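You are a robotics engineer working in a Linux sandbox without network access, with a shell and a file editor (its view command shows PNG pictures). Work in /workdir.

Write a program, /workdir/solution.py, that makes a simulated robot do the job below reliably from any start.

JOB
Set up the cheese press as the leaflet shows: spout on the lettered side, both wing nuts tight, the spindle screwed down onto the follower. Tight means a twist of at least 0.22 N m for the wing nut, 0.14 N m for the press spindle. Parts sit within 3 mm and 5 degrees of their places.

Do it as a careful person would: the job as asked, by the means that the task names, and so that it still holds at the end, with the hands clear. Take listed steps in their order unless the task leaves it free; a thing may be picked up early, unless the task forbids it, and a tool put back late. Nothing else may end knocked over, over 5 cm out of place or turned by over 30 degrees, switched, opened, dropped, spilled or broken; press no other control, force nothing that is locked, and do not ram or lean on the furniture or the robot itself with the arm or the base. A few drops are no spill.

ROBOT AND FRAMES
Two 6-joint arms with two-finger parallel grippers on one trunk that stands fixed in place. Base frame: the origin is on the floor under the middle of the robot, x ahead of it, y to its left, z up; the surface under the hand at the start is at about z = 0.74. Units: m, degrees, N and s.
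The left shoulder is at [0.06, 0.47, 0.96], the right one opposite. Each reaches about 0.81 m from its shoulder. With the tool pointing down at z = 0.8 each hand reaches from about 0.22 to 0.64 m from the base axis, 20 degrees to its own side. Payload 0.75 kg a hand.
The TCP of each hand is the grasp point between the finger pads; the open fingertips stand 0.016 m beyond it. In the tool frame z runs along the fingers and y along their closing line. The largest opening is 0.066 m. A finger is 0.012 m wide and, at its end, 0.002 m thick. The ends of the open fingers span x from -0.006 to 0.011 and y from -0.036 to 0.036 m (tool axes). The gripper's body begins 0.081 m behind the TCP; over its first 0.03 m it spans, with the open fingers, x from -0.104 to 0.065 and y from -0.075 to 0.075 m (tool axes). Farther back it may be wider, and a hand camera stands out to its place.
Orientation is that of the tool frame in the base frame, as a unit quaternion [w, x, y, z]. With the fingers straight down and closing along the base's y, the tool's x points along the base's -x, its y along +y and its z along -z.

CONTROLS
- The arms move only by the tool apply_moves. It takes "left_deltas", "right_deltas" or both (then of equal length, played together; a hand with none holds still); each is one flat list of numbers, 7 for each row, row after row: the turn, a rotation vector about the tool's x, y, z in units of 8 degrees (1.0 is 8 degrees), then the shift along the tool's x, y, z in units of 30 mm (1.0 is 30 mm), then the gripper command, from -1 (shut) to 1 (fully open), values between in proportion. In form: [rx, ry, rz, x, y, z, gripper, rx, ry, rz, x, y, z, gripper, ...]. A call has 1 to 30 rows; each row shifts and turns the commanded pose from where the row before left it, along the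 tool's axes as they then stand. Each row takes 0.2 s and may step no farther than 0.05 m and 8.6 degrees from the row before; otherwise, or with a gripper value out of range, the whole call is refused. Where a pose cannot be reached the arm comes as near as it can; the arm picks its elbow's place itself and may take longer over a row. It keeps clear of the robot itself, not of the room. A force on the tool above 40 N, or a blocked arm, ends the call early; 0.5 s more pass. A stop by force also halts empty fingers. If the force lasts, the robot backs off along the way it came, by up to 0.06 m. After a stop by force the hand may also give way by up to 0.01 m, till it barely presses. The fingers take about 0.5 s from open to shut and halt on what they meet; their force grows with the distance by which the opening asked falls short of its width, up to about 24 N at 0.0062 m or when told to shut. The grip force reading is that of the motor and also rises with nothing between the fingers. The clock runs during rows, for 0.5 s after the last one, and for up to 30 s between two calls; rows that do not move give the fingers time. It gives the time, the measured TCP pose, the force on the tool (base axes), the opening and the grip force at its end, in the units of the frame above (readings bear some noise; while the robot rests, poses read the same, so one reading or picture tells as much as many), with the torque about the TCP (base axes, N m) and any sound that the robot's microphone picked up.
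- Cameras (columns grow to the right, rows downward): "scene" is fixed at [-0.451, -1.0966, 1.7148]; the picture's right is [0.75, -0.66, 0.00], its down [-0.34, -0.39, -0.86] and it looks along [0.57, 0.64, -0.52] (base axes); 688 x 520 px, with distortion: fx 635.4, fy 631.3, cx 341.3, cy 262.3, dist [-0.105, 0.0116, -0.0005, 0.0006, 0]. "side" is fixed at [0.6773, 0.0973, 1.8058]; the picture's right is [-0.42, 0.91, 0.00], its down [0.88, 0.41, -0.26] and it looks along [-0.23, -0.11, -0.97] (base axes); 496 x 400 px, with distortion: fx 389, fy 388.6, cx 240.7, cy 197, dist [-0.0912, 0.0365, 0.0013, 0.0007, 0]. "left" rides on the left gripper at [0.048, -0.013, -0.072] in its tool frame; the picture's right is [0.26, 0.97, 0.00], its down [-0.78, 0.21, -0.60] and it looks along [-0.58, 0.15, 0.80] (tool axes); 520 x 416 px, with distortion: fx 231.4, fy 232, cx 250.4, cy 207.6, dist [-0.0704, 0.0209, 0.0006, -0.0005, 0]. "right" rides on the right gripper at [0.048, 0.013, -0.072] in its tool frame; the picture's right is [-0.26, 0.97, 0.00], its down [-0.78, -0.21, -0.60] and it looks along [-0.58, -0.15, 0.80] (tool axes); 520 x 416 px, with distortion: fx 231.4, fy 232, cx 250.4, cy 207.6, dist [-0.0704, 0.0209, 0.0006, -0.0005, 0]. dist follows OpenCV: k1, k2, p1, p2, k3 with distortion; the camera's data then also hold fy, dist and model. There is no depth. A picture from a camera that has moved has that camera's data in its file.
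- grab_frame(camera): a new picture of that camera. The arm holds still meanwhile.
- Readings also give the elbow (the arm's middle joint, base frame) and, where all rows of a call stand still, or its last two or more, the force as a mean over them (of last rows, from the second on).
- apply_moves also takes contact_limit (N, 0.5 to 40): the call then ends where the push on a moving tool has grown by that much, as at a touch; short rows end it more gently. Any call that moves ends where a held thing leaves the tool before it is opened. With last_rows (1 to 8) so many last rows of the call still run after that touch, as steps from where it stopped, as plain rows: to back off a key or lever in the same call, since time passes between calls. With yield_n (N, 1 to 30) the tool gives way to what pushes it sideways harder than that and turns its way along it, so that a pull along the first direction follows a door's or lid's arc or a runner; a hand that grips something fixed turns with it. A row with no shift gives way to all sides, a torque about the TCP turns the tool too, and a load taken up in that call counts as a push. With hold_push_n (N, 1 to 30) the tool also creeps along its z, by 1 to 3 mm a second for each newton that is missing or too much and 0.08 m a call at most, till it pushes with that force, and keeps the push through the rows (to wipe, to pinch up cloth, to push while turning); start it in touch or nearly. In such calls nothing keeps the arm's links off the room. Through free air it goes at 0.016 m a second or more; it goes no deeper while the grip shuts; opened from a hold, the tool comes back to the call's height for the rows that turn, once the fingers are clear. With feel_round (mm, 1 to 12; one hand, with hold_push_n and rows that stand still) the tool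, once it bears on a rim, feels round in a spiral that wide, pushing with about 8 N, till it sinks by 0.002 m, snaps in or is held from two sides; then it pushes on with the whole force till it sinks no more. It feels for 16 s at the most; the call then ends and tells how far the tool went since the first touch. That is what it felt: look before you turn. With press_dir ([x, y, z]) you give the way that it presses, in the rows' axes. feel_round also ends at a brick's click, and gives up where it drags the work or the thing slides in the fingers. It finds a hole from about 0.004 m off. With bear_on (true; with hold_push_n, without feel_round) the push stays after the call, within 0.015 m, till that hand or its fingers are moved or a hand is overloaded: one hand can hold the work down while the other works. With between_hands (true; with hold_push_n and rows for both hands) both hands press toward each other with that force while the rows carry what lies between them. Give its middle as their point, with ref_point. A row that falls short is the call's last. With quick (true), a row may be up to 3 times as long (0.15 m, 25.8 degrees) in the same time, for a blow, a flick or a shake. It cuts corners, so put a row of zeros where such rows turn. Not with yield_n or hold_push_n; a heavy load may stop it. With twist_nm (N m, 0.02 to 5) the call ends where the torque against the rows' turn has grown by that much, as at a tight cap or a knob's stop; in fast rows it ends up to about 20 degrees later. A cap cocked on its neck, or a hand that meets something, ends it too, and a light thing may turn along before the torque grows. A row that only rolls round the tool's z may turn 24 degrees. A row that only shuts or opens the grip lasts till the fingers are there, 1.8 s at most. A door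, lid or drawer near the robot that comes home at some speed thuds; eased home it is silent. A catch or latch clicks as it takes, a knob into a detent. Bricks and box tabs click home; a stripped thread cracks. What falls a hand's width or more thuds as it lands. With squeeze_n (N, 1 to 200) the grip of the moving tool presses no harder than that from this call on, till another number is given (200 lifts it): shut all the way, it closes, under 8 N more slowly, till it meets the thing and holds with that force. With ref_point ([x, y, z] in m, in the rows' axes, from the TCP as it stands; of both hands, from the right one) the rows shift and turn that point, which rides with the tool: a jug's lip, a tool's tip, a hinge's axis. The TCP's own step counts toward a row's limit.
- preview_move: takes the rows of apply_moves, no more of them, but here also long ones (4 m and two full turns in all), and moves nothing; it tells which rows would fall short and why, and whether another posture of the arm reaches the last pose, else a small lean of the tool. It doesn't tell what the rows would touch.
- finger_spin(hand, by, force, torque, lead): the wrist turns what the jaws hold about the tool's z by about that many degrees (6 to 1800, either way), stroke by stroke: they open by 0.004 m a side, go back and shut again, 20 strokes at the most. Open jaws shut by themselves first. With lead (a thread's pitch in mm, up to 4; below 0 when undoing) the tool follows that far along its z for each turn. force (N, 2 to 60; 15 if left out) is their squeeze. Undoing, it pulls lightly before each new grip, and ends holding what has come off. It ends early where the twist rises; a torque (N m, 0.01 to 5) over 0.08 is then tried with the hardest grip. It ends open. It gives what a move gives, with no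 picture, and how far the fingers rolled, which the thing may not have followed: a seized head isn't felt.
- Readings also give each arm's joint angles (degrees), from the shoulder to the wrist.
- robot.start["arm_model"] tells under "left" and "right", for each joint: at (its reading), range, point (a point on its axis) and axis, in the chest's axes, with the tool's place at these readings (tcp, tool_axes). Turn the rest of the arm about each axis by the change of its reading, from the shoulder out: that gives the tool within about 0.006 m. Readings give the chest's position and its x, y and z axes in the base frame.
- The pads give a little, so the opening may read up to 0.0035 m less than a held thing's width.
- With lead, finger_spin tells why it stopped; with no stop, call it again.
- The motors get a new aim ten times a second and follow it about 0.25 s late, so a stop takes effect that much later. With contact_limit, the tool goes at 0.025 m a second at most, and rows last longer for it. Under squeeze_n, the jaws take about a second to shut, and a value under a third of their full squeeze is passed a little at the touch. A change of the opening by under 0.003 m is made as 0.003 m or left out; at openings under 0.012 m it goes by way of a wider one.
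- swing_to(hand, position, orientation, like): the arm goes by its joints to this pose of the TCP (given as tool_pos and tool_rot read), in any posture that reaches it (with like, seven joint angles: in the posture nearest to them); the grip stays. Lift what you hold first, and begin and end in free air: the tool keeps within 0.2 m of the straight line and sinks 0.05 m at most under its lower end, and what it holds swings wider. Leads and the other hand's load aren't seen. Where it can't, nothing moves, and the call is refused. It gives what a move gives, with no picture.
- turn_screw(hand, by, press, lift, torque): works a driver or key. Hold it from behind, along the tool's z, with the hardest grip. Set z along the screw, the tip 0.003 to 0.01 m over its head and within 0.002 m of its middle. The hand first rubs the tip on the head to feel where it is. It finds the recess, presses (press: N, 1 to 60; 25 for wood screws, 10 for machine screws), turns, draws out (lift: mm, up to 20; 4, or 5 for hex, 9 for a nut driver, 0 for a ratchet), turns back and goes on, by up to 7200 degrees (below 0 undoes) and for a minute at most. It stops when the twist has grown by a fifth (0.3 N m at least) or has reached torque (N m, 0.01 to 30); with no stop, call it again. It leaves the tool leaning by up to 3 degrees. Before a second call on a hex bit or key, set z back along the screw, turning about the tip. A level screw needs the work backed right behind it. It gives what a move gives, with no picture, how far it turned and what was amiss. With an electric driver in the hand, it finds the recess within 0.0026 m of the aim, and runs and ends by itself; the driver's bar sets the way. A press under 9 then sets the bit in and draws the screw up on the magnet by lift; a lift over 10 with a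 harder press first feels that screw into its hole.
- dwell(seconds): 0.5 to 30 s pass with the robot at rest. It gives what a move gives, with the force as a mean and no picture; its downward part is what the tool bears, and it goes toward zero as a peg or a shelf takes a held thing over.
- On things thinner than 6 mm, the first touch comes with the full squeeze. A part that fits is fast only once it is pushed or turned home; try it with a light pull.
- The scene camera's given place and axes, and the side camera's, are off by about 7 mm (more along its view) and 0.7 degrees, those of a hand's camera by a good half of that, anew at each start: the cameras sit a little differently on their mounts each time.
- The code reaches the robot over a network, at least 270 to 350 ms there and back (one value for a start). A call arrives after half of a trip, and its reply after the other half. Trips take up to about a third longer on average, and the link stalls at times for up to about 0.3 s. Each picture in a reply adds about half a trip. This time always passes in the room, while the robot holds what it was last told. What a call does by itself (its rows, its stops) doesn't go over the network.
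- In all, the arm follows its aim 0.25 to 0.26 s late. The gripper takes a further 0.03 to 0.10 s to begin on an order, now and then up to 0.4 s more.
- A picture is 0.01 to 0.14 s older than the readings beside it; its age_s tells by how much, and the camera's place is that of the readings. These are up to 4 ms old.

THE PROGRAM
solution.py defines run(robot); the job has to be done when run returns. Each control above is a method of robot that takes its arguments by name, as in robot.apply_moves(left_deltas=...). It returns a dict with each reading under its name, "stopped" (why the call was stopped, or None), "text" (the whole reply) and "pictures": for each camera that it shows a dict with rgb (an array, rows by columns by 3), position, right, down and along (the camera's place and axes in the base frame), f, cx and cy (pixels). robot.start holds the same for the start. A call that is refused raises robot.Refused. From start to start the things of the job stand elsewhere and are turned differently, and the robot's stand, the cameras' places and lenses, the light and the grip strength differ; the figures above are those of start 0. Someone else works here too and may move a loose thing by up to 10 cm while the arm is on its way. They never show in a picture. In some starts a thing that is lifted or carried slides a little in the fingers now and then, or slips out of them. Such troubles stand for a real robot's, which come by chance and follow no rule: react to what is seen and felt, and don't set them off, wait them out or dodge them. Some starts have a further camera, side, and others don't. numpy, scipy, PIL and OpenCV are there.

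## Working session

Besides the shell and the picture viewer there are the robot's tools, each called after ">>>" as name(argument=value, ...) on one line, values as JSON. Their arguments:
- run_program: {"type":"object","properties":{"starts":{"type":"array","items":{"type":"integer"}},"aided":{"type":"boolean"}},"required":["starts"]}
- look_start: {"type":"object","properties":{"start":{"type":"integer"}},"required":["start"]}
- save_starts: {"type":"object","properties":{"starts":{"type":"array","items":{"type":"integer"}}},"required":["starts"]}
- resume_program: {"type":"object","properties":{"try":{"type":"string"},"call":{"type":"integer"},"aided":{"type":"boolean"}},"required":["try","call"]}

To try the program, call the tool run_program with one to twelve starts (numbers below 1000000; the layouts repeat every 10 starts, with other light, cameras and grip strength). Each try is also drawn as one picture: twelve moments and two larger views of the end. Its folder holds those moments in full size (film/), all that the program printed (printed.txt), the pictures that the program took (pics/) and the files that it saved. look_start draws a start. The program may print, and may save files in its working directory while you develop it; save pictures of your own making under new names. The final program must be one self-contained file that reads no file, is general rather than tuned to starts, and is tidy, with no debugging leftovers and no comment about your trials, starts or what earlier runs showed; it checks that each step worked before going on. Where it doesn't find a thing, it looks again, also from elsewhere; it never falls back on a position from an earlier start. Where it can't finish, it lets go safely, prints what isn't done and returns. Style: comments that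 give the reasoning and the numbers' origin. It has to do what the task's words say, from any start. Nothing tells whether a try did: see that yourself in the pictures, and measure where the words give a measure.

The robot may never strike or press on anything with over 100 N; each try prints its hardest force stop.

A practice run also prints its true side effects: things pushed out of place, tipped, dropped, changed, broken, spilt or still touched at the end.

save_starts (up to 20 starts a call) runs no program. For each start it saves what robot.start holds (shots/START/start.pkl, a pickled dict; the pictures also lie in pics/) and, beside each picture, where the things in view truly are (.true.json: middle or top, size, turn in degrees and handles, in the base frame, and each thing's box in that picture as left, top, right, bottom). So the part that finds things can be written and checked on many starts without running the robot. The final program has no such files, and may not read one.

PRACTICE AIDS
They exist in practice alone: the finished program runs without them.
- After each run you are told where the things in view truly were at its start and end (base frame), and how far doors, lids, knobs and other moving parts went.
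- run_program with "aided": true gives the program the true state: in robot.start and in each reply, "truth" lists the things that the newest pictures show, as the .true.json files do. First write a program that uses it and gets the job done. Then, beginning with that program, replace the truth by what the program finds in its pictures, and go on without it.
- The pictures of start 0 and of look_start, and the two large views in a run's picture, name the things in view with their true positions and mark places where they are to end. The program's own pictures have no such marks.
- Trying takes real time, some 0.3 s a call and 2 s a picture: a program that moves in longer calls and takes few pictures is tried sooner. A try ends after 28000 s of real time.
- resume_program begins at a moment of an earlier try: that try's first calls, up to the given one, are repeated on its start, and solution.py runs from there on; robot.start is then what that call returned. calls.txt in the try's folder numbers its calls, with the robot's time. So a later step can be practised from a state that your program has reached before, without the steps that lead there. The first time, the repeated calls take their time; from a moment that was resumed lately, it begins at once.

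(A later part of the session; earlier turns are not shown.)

```bash
cd /workdir; ls; ls src dev; wc -l src/*
```

```text
__pycache__
dev
pics
runs
shots
solution.py
src
start0
v
dev:
b1.py
build.sh
cal.pkl
calls.py
d1.py
d2.py
d3.py
d4.py
devlib.py
draw.py
e1.py
e10.py
e11.py
e2.py
e3.py
e4.py
e5.py
e6.py
e7.py
e8.py
e9.py
ev.py
f1.py
f2.py
f3.py
f4.py
f5.py
g1.py
k1.py
k2.py
k3.py
l1.py
lag.py
lint.py
m1.py
m2.py
m3.py
m4.py
m5.py
m6.py
mont.py
n1.py
n2.py
oc.py
off.py
om.py
rel.py
replay010.py
s1.py
s2.py
seg.sh
src_021
survey.pkl
t1.py
t2.py
t3.py
t4.py
t5.py
t6.py
t7.py
t8.py
tail.py
tr.py
tt.py
x1.py
x2.py
x3.py
x4.py
x_lib.py
x_vis.py
zoom.py

src:
a_geometry.py
b_shapes.py
c_view.py
d_hand.py
e_find.py
f_scene.py
f_sight.py
g_skills.py
h_drag.py
i_parts.py
j_job.py
k_press.py
l_run.py
   130 src/a_geometry.py
   264 src/b_shapes.py
   265 src/c_view.py
   243 src/d_hand.py
   163 src/e_find.py
   100 src/f_scene.py
   265 src/f_sight.py
    90 src/g_skills.py
   104 src/h_drag.py
    64 src/i_parts.py
   156 src/j_job.py
   236 src/k_press.py
    84 src/l_run.py
  2164 total
```

```bash
cd /workdir; cat dev/build.sh; cat dev/e11.py; cat dev/off.py; cat dev/tail.py
```

```text
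#!/bin/sh
# usage: build.sh [experiment file]  -> dev solution.py
cd /workdir; cat src/*.py dev/draw.py dev/tail.py "$@" > solution.py; python3 -m py_compile solution.py
python3 dev/lint.py
NAMES='found survey nearleft tray mold filled near tube1 tubes bar washer1 washers nut1 nuts spindle'.split()
def run(robot):
    robot=Logged(robot)
    J=resumed(robot,FROM) if FROM else Dev(robot)
    try:
        for n,s in list(zip(NAMES,J.steps()))[NAMES.index(FROM)+1 if FROM else 0:]:
            J.do(*s[1:]);say('t',robot.t);save_state(J,n)
        say('ALL DONE')
    except Exception: say(traceback.format_exc())
    try: J.clear_away()
    except Exception: say(traceback.format_exc())
    dev_end()
FROM=os.environ.get('FROM','')
# loads the dev build offline with a kinematic stand-in robot; pictures are blank, so only logic is tested
import sys,os,numpy as np
os.makedirs('/tmp/off',exist_ok=True);os.chdir('/tmp/off')
exec(compile(open('/workdir/solution.py').read(),'solution.py','exec'))
class Fake:
    Refused=KeyError
    def __init__(s): s.start={};s.J=None
    def reply(s):
        r=dict(stopped=None,text='',t=0)
        for h,M in s.pose.items():
            r[h+'_tool_pos']=M[:3,3].tolist();r[h+'_tool_rot']=np.roll(Rotation.from_matrix(M[:3,:3]).as_quat(),1).tolist();q=joint_angles(h,M)
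            r[h+'_joint angles']=np.insert(q*JOINT_SIGN[h],2,0).tolist();r[h+'_finger_gap']=s.gap[h];r[h+'_wrist_force']=[0,0,0];r[h+'_ft_torque']=[0,0,0]
        return r
    def apply_moves(s,**k):
        for hand in s.J.hands:
            h=hand.side
            if h+'_deltas' in k:
                for row in np.reshape(k[h+'_deltas'],(-1,7)):
                    assert norm(row[3:6])*.03<.05 and (norm(row[:3])*8<8.6 or norm(row[:2])<1e-6 and abs(row[2])<=3.0001),row
                    s.cmd[h]=s.cmd[h]@nudged(np.eye(4),np.r_[row[3:6]*.03,np.radians(row[:3]*8)]);s.gap[h]=max(.033*(row[6]+1),s.width)
                if 'feel_round' in k: s.cmd[h]=raised(s.cmd[h],-.008)
                q=joint_angles(h,s.cmd[h]);s.pose[h]=chain(h,q+hand.friction(q)[0])[2]
        return s.reply()
_fr=Hand.friction
Hand.friction=lambda s,a:(_fr(s,a)[0],np.zeros(6)+1e-4)
F=Fake();F.width=0;_load=load_state
def load_state(robot,path):
    J=F.J=_load(robot,path);F.pose={h.side:chain(h.side,h.angles)[2] for h in J.hands};F.cmd={h.side:chain(h.side,h.command)[2] for h in J.hands};F.gap={h.side:h.gap for h in J.hands};return J
class V: pass
def look(s,hand,*a,view=None):
    v=V();v.fits={t:1 for t in s.things};v.hand=hand;v.eye=hand.camera.pose[:3,3];return v
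Dev.look=look;_take=Dev.take
def take(s,hand,thing,grasp,*a,**k): F.width=grasp.width;_take(s,hand,thing,grasp,*a,**k)
Dev.take=take
_drag=Dev.drag
def drag(s,*a): F.width=.006;_drag(s,*a)
Dev.drag=drag
def find(s,hand,thing):
    thing.lost=False
    if thing.name=='nut' and angle_between(thing.pose[:3,2],Z)<40: thing.local=shift(*thing.pose[:2,3],TABLE)@turn(Z,heading(thing.pose[:3,0]))
Dev.find=find
run(F);print(open('dev.txt').read()[-int(sys.argv[1]) if len(sys.argv)>1 else -2500:])

# ===== dev hooks =====
import pickle,time,traceback,os,base64,zlib
np.set_printoptions(precision=4, suppress=True, linewidth=200)
LOG=[];NGRAB=[0];TXT=open('dev.txt','w');T0=time.time()
def say(*a):
    print(f'[{len(LOG)}]',*a,file=TXT,flush=True)
class Logged:
    def __init__(s,robot): s.r=robot; s.start=robot.start; s.Refused=robot.Refused; s.truth={}; s.t=0
    def __getattr__(s,name):
        f=getattr(s.r,name)
        def call(**k):
            r=f(**k); LOG.append((name,k,{a:b for a,b in r.items() if a!='pictures'})); NGRAB[0]+=name=='grab_frame'; s.t=r.get('t',s.t); s.last=r
            if r.get('stopped'): say('STOPPED',name,r['stopped'])
            return r
        return call
def dev_end():
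    pickle.dump(LOG,open('log.pkl','wb'));pickle.dump(SNAPS,open('snaps.pkl','wb')); say('end',round(time.time()-T0),'s real', round(time.process_time()),'cpu')
import io
def save_state(job,name):
    ids={id(v):('shape',k) for k,v in SHAPES.items()};ids[id(GRIPPER)]=('g','GRIPPER')
    class Pk(pickle.Pickler):
        def persistent_id(s,o):
            if o is job.robot: return ('robot',0)
            if isinstance(o,type) and globals().get(o.__name__) is o: return ('g',o.__name__)
            if isinstance(o,View): return ('none',0)
            return ids.get(id(o))
    with open(name+'.state','wb') as f: Pk(f).dump(job)
    say('CHECKPOINT',name,'call',len(LOG))
def load_state(robot,path):
    class Un(pickle.Unpickler):
        def persistent_load(s,p): return robot if p[0]=='robot' else SHAPES[p[1]] if p[0]=='shape' else None if p[0]=='none' else globals()[p[1]]
    J=Un(open(path,'rb')).load()
    if not getattr(J,'tips',None): J.tips=[J.belief.put(Thing('tip',SHAPES['tip'],J.base,shift(s*ROD_X,0,ROD_TOP)),spread([.7,.7,.3],.05)) for s in SIGNS]
    return J
NPIC=[0];SNAPS=[]
def snap(job,view): return dict(grab=NGRAB[0],call=len(LOG),side=view.hand.side,camera=view.camera.pose.copy(),hand=view.hand.pose.copy(),gap=view.hand.gap,angles=view.angles.copy(),things=[(t.name,t.pose.copy(),t.parent and t.parent.name) for t in job.things+job.tips],fits={job.things.index(t):q for t,q in getattr(view,'fits',{}).items() if t in job.things})
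def shot(job,view,tag=''):
    NPIC[0]+=1;im=overlay(view,[(t.shape,t.pose) for t in job.things],[(t.shape,t.pose) for t in job.tips]);os.makedirs('o',exist_ok=True)
    cv2.putText(im,f'{NPIC[0]} c{len(LOG)} {view.hand.side} {tag}',(4,20),0,.7,(0,255,255),2);cv2.imwrite(f'o/{NPIC[0]:03d}.jpg',im)
    SNAPS.append(snap(job,view))
    say('look',NPIC[0],view.hand.side,tag,' '.join(f'{t.name[:3]}{q*100:.0f}' for t,q in getattr(view,'fits',{}).items()))
def err(a,b):
    t=twist_between(a,b);return f'{(t[:3]*1000).round(1)} {np.degrees(t[3:]).round(1)}'
class Dev(Job):
    def look(s,hand,*a,view=None):
        v=Job.look(s,hand,*a,view=view)
        if view is None: shot(s,v)
        return v
    def take(s,hand,thing,grasp):
        say('TAKE',thing.name,hand.side,'lean',round(angle_between((thing.pose@grasp.local)[:3,2],-Z)),hand.aim(thing.pose@grasp.local))
        Job.take(s,hand,thing,grasp);say('took',hand.gap,err(inv(grasp.local),thing.local))
def true(J,thing):
    c=[t for t in J.robot.last.get('truth') or [] if KIND[t['name']]==thing.name]
    if not c: return '-'
    t=min(c,key=lambda t:norm(np.array(t['centre'])-place(thing.pose,thing.shape.middle)));return f"TRUE {t['centre'][:2]} z{(t['foot_top_z'][0]-TABLE)*1000:.0f}-{(t['foot_top_z'][1]-TABLE)*1000:.0f} yaw{t['yaw']:.0f} tilt{t['tilt']}"
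def resumed(robot,name):
    import glob
    if not robot.start: return load_state(robot,os.environ.get('STATE') or sorted(glob.glob(f'/workdir/runs/*_start20/{name}.state'))[-1])
    best=None
    for f in sorted(glob.glob(f'/workdir/runs/*/{name}.state'))[::-1]:
        try: J=load_state(robot,f)
        except Exception: continue
        d=max(abs(h.angles-h.read_angles(robot.start)).max() for h in J.hands)
        if best is None or d<best[0]-.02: best=(d,f,J)
    say('state',best[:2]);return best[2]
```

```bash
cd /workdir; cat src/a_geometry.py src/b_shapes.py
```

```text
"""Sets up the cheese press with two soft arms and their hand cameras."""
import contextlib
import functools
import itertools
from collections import namedtuple

import cv2
import numpy as np
from scipy.spatial import ConvexHull, cKDTree
from scipy.spatial.transform import Rotation

# ---------------------------------------------------------------- geometry
# Poses are 4x4 matrices. A twist is a small shift (m) and turn (rad) in one 6-vector.

X, Y, Z = np.eye(3)
TABLE = 0.74
inv = np.linalg.inv
norm = np.linalg.norm


class Trouble(Exception):
    """A step did not work; the text says what was seen."""


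def shift(*offset):
    pose = np.eye(4)
    pose[:3, 3] = np.ravel(offset)
    return pose


def turn(axis, degrees):
    pose = np.eye(4)
    pose[:3, :3] = cv2.Rodrigues(np.radians(degrees) * np.asarray(axis, float))[0]
    return pose


def raised(pose, height):
    return shift(0, 0, height) @ pose


def place(pose, points):
    return points @ pose[:3, :3].T + pose[:3, 3]


def nudged(pose, twist):
    """The pose shifted, and turned about its own origin, in the axes that it is given in."""
    result = turn(twist[3:], np.degrees(1)) @ pose
    result[:3, 3] = pose[:3, 3] + twist[:3]
    return result


def twist_between(start, end):
    return np.r_[end[:3, 3] - start[:3, 3], Rotation.from_matrix(end[:3, :3] @ start[:3, :3].T).as_rotvec()]


def cross_matrix(v):
    return np.array([[0, -v[2], v[1]], [v[2], 0, -v[0]], [-v[1], v[0], 0]])


def spread(mm, degrees):
    """Standard deviations of a twist; each argument is one number or one for each axis."""
    return np.r_[np.ones(3) * mm / 1000, np.ones(3) * np.radians(degrees)]


def heading(vector):
    return np.degrees(np.arctan2(vector[1], vector[0]))


def angle_between(a, b):
    return np.degrees(np.arctan2(norm(np.cross(a, b)), a @ b))


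def wrapped(degrees, period=360):
    return (degrees + period / 2) % period - period / 2


def pointing(azimuth, lean, roll=0):
    """A tool that points down, leans by so much towards the azimuth and is then rolled about its fingers."""
    return turn(Z, azimuth) @ turn(Y, 180 - lean) @ turn(Z, roll)


# -------------------------------------------------------------- kinematics
# Link lengths and joint ranges are those of robot.start["arm_model"]. The six angles are waist, shoulder,
# elbow, forearm roll, wrist pitch and wrist roll. The left arm reads its three roll joints with the other sign.

SHOULDER = {'left': np.array([0.06, 0.47, 0.96]), 'right': np.array([0.06, -0.47, 0.96])}
JOINT_SIGN = {'left': np.array([-1, 1, 1, -1, 1, -1]), 'right': np.ones(6)}
JOINT_AXES = (Z, Y, Y, Z, Y, Z)
LINKS = np.array([[0, 0, 0], [0.06, 0, 0.3], [0, 0, 0.3], [0, 0, 0], [0, 0, 0], [0, 0, 0.1997]])
# Some degrees inside the ranges. Elbow and wrist pitch also stay off their stretched, singular positions.
JOINT_LOW = np.array([-120, -90, 30, -165, 12, -168])
JOINT_HIGH = np.array([120, 66, 165, 165, 120, 168])


def chain(side, angles):
    """The joints' axes, a point on each, and the tool's pose."""
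    pose, axes, points = shift(SHOULDER[side]), [], []
    for axis, angle, link in zip(JOINT_AXES, angles, LINKS):
        axes.append(pose[:3, :3] @ axis)
        points.append(pose[:3, 3])
        pose = pose @ turn(axis, angle) @ shift(link)
    return np.array(axes), np.array(points), pose


def joint_angles(side, tool):
    """The angles with the elbow up and the wrist bent down, or None beyond the arm's reach."""
    upper, fore = norm(LINKS[1]), norm(LINKS[2])
    wrist = place(tool, -LINKS[5]) - SHOULDER[side]
    cosine = (wrist @ wrist - upper ** 2 - fore ** 2) / (2 * upper * fore)
    if abs(cosine) > 1:
        return None
    bend, crook = np.arccos(cosine), np.arctan2(LINKS[1, 0], LINKS[1, 2])
    lean = np.arctan2(norm(wrist[:2]), wrist[2]) - np.arctan2(fore * np.sin(bend), upper + fore * cosine)
    rest = (turn(Z, heading(wrist)) @ turn(Y, np.degrees(lean + bend))).T @ tool
    return np.r_[heading(wrist), np.degrees([lean - crook, bend + crook]), heading(rest[:2, 2]),
                 angle_between(rest[:3, 2], Z), heading([-rest[2, 0], rest[2, 1]])]


def gravity_torques(side, angles):
    """Rough N m on each joint from upper arm, forearm and gripper; they only scale the sag."""
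    axes, points, tool = chain(side, angles)
    masses = ((0.8, 0.3 * points[1] + 0.7 * points[2], 1), (0.75, 0.4 * points[2] + 0.6 * points[3], 2),
              (0.9, place(tool, np.array([-0.01, 0, -0.115])), 5))
    torques = np.zeros(6)
    for mass, centre, last in masses:
        lever = centre - points[:last + 1]
        torques[:last + 1] += 9.81 * mass * (lever[:, 0] * axes[:last + 1, 1] - lever[:, 1] * axes[:last + 1, 0])
    return torques


# ------------------------------------------------------------------ shapes

class Shape:
    """A rigid thing made of convex blocks and upright rings, with points along the edges that pictures show."""
    # A fit is trusted if this part of the points lies on edges of the picture; in a wrong place it is 0.1 to 0.4.
    trust = 0.58

    def __init__(self, step):
        self.step = step
        self.edge_points = self.edge_ways = self.skin = np.zeros((0, 3))
        self.blocks, self.rings, self.rounding = [], [], None

    def _edges(self, points, ways, seen):
        self.skin = np.vstack([self.skin, points])
        if seen:
            self.edge_points = np.vstack([self.edge_points, points])
            self.edge_ways = np.vstack([self.edge_ways, ways])

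    def line(self, start, end, seen=True):
        way = np.subtract(end, start)
        count = max(2, round(norm(way) / self.step))
        self._edges(start + np.outer((np.arange(count) + 0.5) / count, way), np.tile(way / norm(way), (count, 1)), seen)
        return self

    def circle(self, z, radius, x=0, y=0, seen=True):
        angles = np.linspace(0, 2 * np.pi, max(12, int(2 * np.pi * radius / self.step)), endpoint=False)
        out = np.c_[np.cos(angles), np.sin(angles), 0 * angles]
        self._edges([x, y, z] + radius * out, np.cross(Z, out), seen)
        return self

    def block(self, *layers, seen=True):
        """The convex body through these polygons, which have equally many corners."""
        layers = np.array(layers, float)
        for start, end in itertools.chain(zip(layers.reshape(-1, 3), np.roll(layers, 1, 1).reshape(-1, 3)),
                                          zip(layers[:-1].reshape(-1, 3), layers[1:].reshape(-1, 3))):
            self.line(start, end, seen)
        self.skin = np.vstack([self.skin, *layers])
        self.blocks.append(np.unique(ConvexHull(layers.reshape(-1, 3)).equations.round(7), axis=0))
        return self

    def box(self, xs, ys, zs, seen=True):
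        corners = (xs[0], ys[0]), (xs[1], ys[0]), (xs[1], ys[1]), (xs[0], ys[1])
        return self.block(*[[(x, y, z) for x, y in corners] for z in zs], seen=seen)

    def ring(self, zs, radius, bore=0, x=0, y=0, rims=(True, True), seen=True):
        for z, rim in zip(zs, rims):
            for r in filter(None, (radius, bore)):
                self.circle(z, r, x, y, seen and rim)
        for out in (X, Y, -X, -Y):
            self.line([x, y, zs[0]] + radius * out, [x, y, zs[1]] + radius * out, seen=False)
        self.rings.append((x, y, *zs, radius, bore, seen))
        return self

    def without(self, test):
        keep = ~test(*self.edge_points.T)
        self.edge_points, self.edge_ways = self.edge_points[keep], self.edge_ways[keep]
        return self

    def outline(self, eye):
        """Edge points and their directions, with the rings' outlines as they are seen from the eye."""
        points, ways = [self.edge_points], [self.edge_ways]
        for x, y, low, high, radius, _, seen in self.rings:
            if seen:
                count = max(2, round((high - low) / self.step))
                towards = np.arctan2(eye[1] - y, eye[0] - x)
                half = np.arccos(min(1, radius / (np.hypot(eye[0] - x, eye[1] - y) + 1e-9)))
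                for angle in (towards - half, towards + half):
                    foot = [x + radius * np.cos(angle), y + radius * np.sin(angle), low]
                    points.append(foot + np.outer((np.arange(count) + 0.5) / count, (high - low) * Z))
                    ways.append(np.tile(Z, (count, 1)))
        return np.vstack(points), np.vstack(ways)

    def rounded(self, points, ways, eye):
        """Moves the points on the first block's edges to where these show if they are rounded off."""
        if not self.rounding:
            return points
        planes = self.blocks[0]
        out = (abs(points @ planes[:, :3].T + planes[:, 3]) < 1e-6) @ planes[:, :3]
        grazing = np.cross(ways, eye - points)
        grazing *= np.sign((grazing * out).sum(1, keepdims=True)) / norm(grazing, axis=1, keepdims=True)
        shows = np.where((grazing * out).sum(1, keepdims=True) > 1, grazing, out / np.sqrt(2))
        return points + self.rounding * (shows - out) * (norm(out, axis=1, keepdims=True) > 1.2)

    def hides(self, points, eye, grow=-0.0002):
        """Which points have the shape, grown by so much, between themselves and the eye."""
        way = eye - points + 1e-9
        hidden = np.zeros(len(points), bool)
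        for planes in self.blocks:
            rate = way @ planes[:, :3].T
            cut = (grow - planes[:, 3] - points @ planes[:, :3].T) / rate
            hidden |= np.where(rate > 0, cut, 1).min(1, initial=1) > np.where(rate < 0, cut, 0).max(1, initial=0)
        flat = (way[:, :2] ** 2).sum(1)
        for x, y, low, high, radius, bore, _ in self.rings:
            ends = (np.array([[low - grow], [high + grow]]) - points[:, 2]) / way[:, 2]
            out = points[:, :2] - [x, y]
            nearest = -(out * way[:, :2]).sum(1) / flat
            miss = (out ** 2).sum(1) / flat - nearest ** 2
            outer, inner = (np.sqrt(np.maximum(r ** 2 / flat - miss, 0)) for r in (radius + grow, max(bore - grow, 0)))
            enter = np.maximum(np.maximum(ends.min(0), 0), nearest - outer)
            leave = np.minimum(np.minimum(ends.max(0), 1), nearest + outer)
            hidden |= (leave > enter) & ((not bore) | (enter < nearest - inner) | (leave > nearest + inner))
        return hidden

    def distance(self, points):
        """How far the nearest of the points is outside (below 0: inside); a little too low at corners."""
        least = [(points @ planes[:, :3].T + planes[:, 3]).max(1).min() for planes in self.blocks]
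        for x, y, low, high, radius, bore, _ in self.rings:
            out = np.hypot(points[:, 0] - x, points[:, 1] - y)
            across = np.maximum(out - radius, bore - out) if bore else out - radius
            least.append(np.maximum(across, np.maximum(low - points[:, 2], points[:, 2] - high)).min())
        return min(least)

    def done(self):
        self.middle = (self.skin.min(0) + self.skin.max(0)) / 2
        self.radius = norm(self.skin - self.middle, axis=1).max()
        return self


def clearance(shape, pose, other, other_pose, enough=0.03):
    apart = norm(place(pose, shape.middle) - place(other_pose, other.middle)) - shape.radius - other.radius
    if apart > enough:
        return apart
    relative = inv(other_pose) @ pose
    return min(other.distance(place(relative, shape.skin)), shape.distance(place(inv(relative), other.skin)))


# The parts' sizes, measured in close pictures. Each has its origin in the middle of its underside, z up.
ROD_X, ROD_TOP, ROD_RADIUS = 0.095, 0.2055, 0.004
BASE_HALF, BASE_TOP = (0.12, 0.08), 0.035
TUBE_LENGTH, BAR_HEIGHT, WASHER_HEIGHT, SPINDLE_LENGTH = 0.124, 0.02, 0.004, 0.074
BOARD_TOP, SPOUT_LENGTH = 0.01, 0.1046
BOARD_HALF, STANDS, STAND_TOP = (0.11, 0.09), ((-0.08, -0.057), (-0.01, -0.057)), 0.02
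PLATES = {'base': (BASE_HALF, BASE_TOP), 'board': (BOARD_HALF, BOARD_TOP)}
SIGNS = (-1, 1)


def both(half):
    return -half, half


def base_shape():
    """It stands on hidden feet. The lettering, and so the spout, is on the side of -y. Rods and pegs taper."""
    shape = Shape(0.006).box(both(BASE_HALF[0]), both(BASE_HALF[1]), (0.005, BASE_TOP))
    shape.rounding = 0.0025
    for sign in SIGNS:
        shape.ring((BASE_TOP, 0.2015), ROD_RADIUS, x=sign * ROD_X, rims=(True, False))
        shape.ring((0.2015, ROD_TOP), 0.003, x=sign * ROD_X, seen=False)
        for other in SIGNS:
            shape.ring((BASE_TOP, 0.043), 0.0038, x=sign * 0.0475, y=other * 0.0475, rims=(True, False))
            shape.ring((0.043, 0.047), 0.002, x=sign * 0.0475, y=other * 0.0475, seen=False)
    return shape


def tip_shape():
    """A rod's threaded end, with the origin at its top."""
    shape = Shape(0.002).ring((-0.025, -0.003), 0.0039, rims=(False, False))
    return shape.ring((-0.003, 0), 0.0029, seen=False).circle(0, 0.0029)


def tray_shape():
    """A round dish with four nubs that centre the mold; its wall is open towards the spout, along -y."""
    shape = Shape(0.004).ring((0.002, 0.0198), 0.062, 0.0588, rims=(False, True)).circle(0.0018, 0.062)
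    for sign in SIGNS:
        shape.box((sign * 0.0112, sign * 0.0137), (-SPOUT_LENGTH, -0.06), (0.0018, 0.02))
        for other in SIGNS:
            shape.ring((0.003, 0.0095), 0.0028, x=sign * 0.037, y=other * 0.037, rims=(False, False))
    shape.without(lambda x, y, z: (abs(x) < 0.016) & (y < 0) & (y > -0.0621))
    return shape.ring((0, 0.003), 0.061, seen=False).box(both(0.0137), (-SPOUT_LENGTH, -0.06), (0.0018, 0.003), seen=False)


def mold_shape():
    """It is filled with curd up to 58 mm."""
    shape = Shape(0.005).ring((0.058, 0.085), 0.048, 0.0448, rims=(False, True)).circle(0.0016, 0.048)
    return shape.ring((0, 0.0584), 0.048, rims=(False, False)).circle(0.0584, 0.0445)


def follower_shape():
    shape = Shape(0.004).ring((0, 0.008), 0.0435).ring((0.008, 0.0425), 0.0178, rims=(True, False))
    return shape.ring((0.0425, 0.045), 0.0155, seen=False).circle(0.045, 0.0155)


def crossbar_shape():
    shape = Shape(0.005).box(both(0.115), both(0.017), (0, BAR_HEIGHT))
    for x, radius in ((-ROD_X, 0.0045), (ROD_X, 0.0045), (0, 0.0068), (0, 0.011)):
        shape.circle(BAR_HEIGHT, radius, x)
    return shape


def nut_shape():
    """The wings lie along x."""
    shape = Shape(0.0025).ring((0, 0.014), 0.0085, 0.00415)
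    wing = (0.0084, 0.0031), (0.0206, 0.0094), (0.0225, 0.021), (0.0144, 0.0222), (0.0084, 0.0146)
    for sign in SIGNS:
        shape.block(*[[(sign * x, y, z) for x, z in wing] for y in both(0.0015)])
    return shape


def spindle_shape():
    """A plain pilot, the thread, and an eight-sided knob with flats that face x and y. Its black edges hardly show."""
    shape = Shape(0.003).ring((0, 0.003), 0.003, rims=(True, False)).ring((0.003, 0.026), 0.0042, rims=(False, False))
    shape.ring((0.026, 0.0535), 0.0052, rims=(False, False))
    shape.trust = 0.48
    corners = np.array([place(turn(Z, 22.5 + 45 * k), X) for k in range(8)]) / np.cos(np.radians(22.5))
    knob = (0.0535, 0.0145), (0.0571, 0.0205), (0.071, 0.0205), (SPINDLE_LENGTH, 0.0173)
    return shape.block(*[corners * half + z * Z for z, half in knob])


def board_shape():
    """The parts board with the spindle's holder, the two stands that the washers lie on and the tubes' pegs."""
    shape = Shape(0.007).box(both(BOARD_HALF[0]), both(BOARD_HALF[1]), (0, BOARD_TOP))
    shape.box((0.052, 0.088), (0.032, 0.068), (BOARD_TOP, 0.045)).circle(0.045, 0.007, 0.07, 0.05)
    for x, y in STANDS:
        shape.box((x - 0.005, x + 0.005), (y - 0.013, y + 0.013), (BOARD_TOP, STAND_TOP), seen=False)
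        shape.ring((BOARD_TOP, 0.038), 0.0035, x=x, y=0.055, seen=False)
    return shape


def leaflet_shape():
    """An A3 sheet that leans back on its stand; the origin is the middle of its foot."""
    shape = Shape(0.012).block(*[[(x, 0, 0), (x, 0.134, 0.265), (x, 0.193, 0)] for x in both(0.21)])
    return shape.without(lambda x, y, z: y > 0.51 * z + 0.002)


SHAPES = {kind: shape.done() for kind, shape in {
    'base': base_shape(), 'tip': tip_shape(), 'tray': tray_shape(), 'mold': mold_shape(), 'follower': follower_shape(),
    'tube': Shape(0.004).ring((0, TUBE_LENGTH), 0.01, 0.0043), 'crossbar': crossbar_shape(),
    'washer': Shape(0.002).ring((0, WASHER_HEIGHT), 0.013, 0.00436), 'nut': nut_shape(),
    'spindle': spindle_shape(), 'board': board_shape(), 'leaflet': leaflet_shape()}.items()}

# A finger in the tool frame as (z, x from, x to, thickness), from the hand pictures and the robot's description.
TIP, PAD_X = 0.0162, 0.003  # where the fingers end, and their middle there
FINGER = (TIP, -0.0013, 0.0087, 0.002), (-0.02, -0.0145, 0.0155, 0.0172), (-0.07, -0.032, 0.027, 0.04)
# The finger's edges that the hand camera sees against the room; y counts outwards from the pad.
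FINGER_EDGES = (((0.0087, -0.0001, 0.0165), (-0.0013, -0.0004, 0.0158)),
                ((-0.0013, -0.0004, 0.0158), (-0.0233, 0.0057, -0.045)),
                ((0.0087, -0.0001, 0.0165), (0.0155, 0.0172, -0.02)))


@functools.lru_cache(100)
def fingers_shape(gap):
    shape = Shape(0.006)
    for sign in SIGNS:
        shape.block(*[[(x, sign * (gap / 2 + y), z) for x, y in ((back, 0), (front, 0), (front, thick), (back, thick))]
                      for z, back, front, thick in FINGER], seen=False)
    return shape.done()


def finger_edges(gap):
    shape = Shape(0.003)
    for sign, ends in itertools.product(SIGNS, FINGER_EDGES):
        shape.line(*[np.array([x, sign * (gap / 2 + y), z]) for x, y, z in ends])
    return shape.done()


# The gripper behind the fingers: rail, motor, the bracket on one side and the camera on the other.
GRIPPER = (Shape(0.012).box(both(0.035), both(0.075), (-0.14, -0.07)).box(both(0.04), both(0.04), (-0.23, -0.14))
           .box((-0.11, -0.03), both(0.035), (-0.16, -0.1)).box((0.03, 0.07), both(0.035), (-0.11, -0.058)).done())

# What belongs to the robot's place: its platform, the arms' feet, and the wall behind the table.
PLATFORM_EDGE = 0.185
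ROOM = (Shape(1).box((-0.4, PLATFORM_EDGE), both(0.6), (0.5, 0.81)).box((0.92, 1.2), both(1), (0.5, 2))
        .ring((0.8, 1.02), 0.09, 0, *SHOULDER['left'][:2]).ring((0.8, 1.02), 0.09, 0, *SHOULDER['right'][:2]).done())
```

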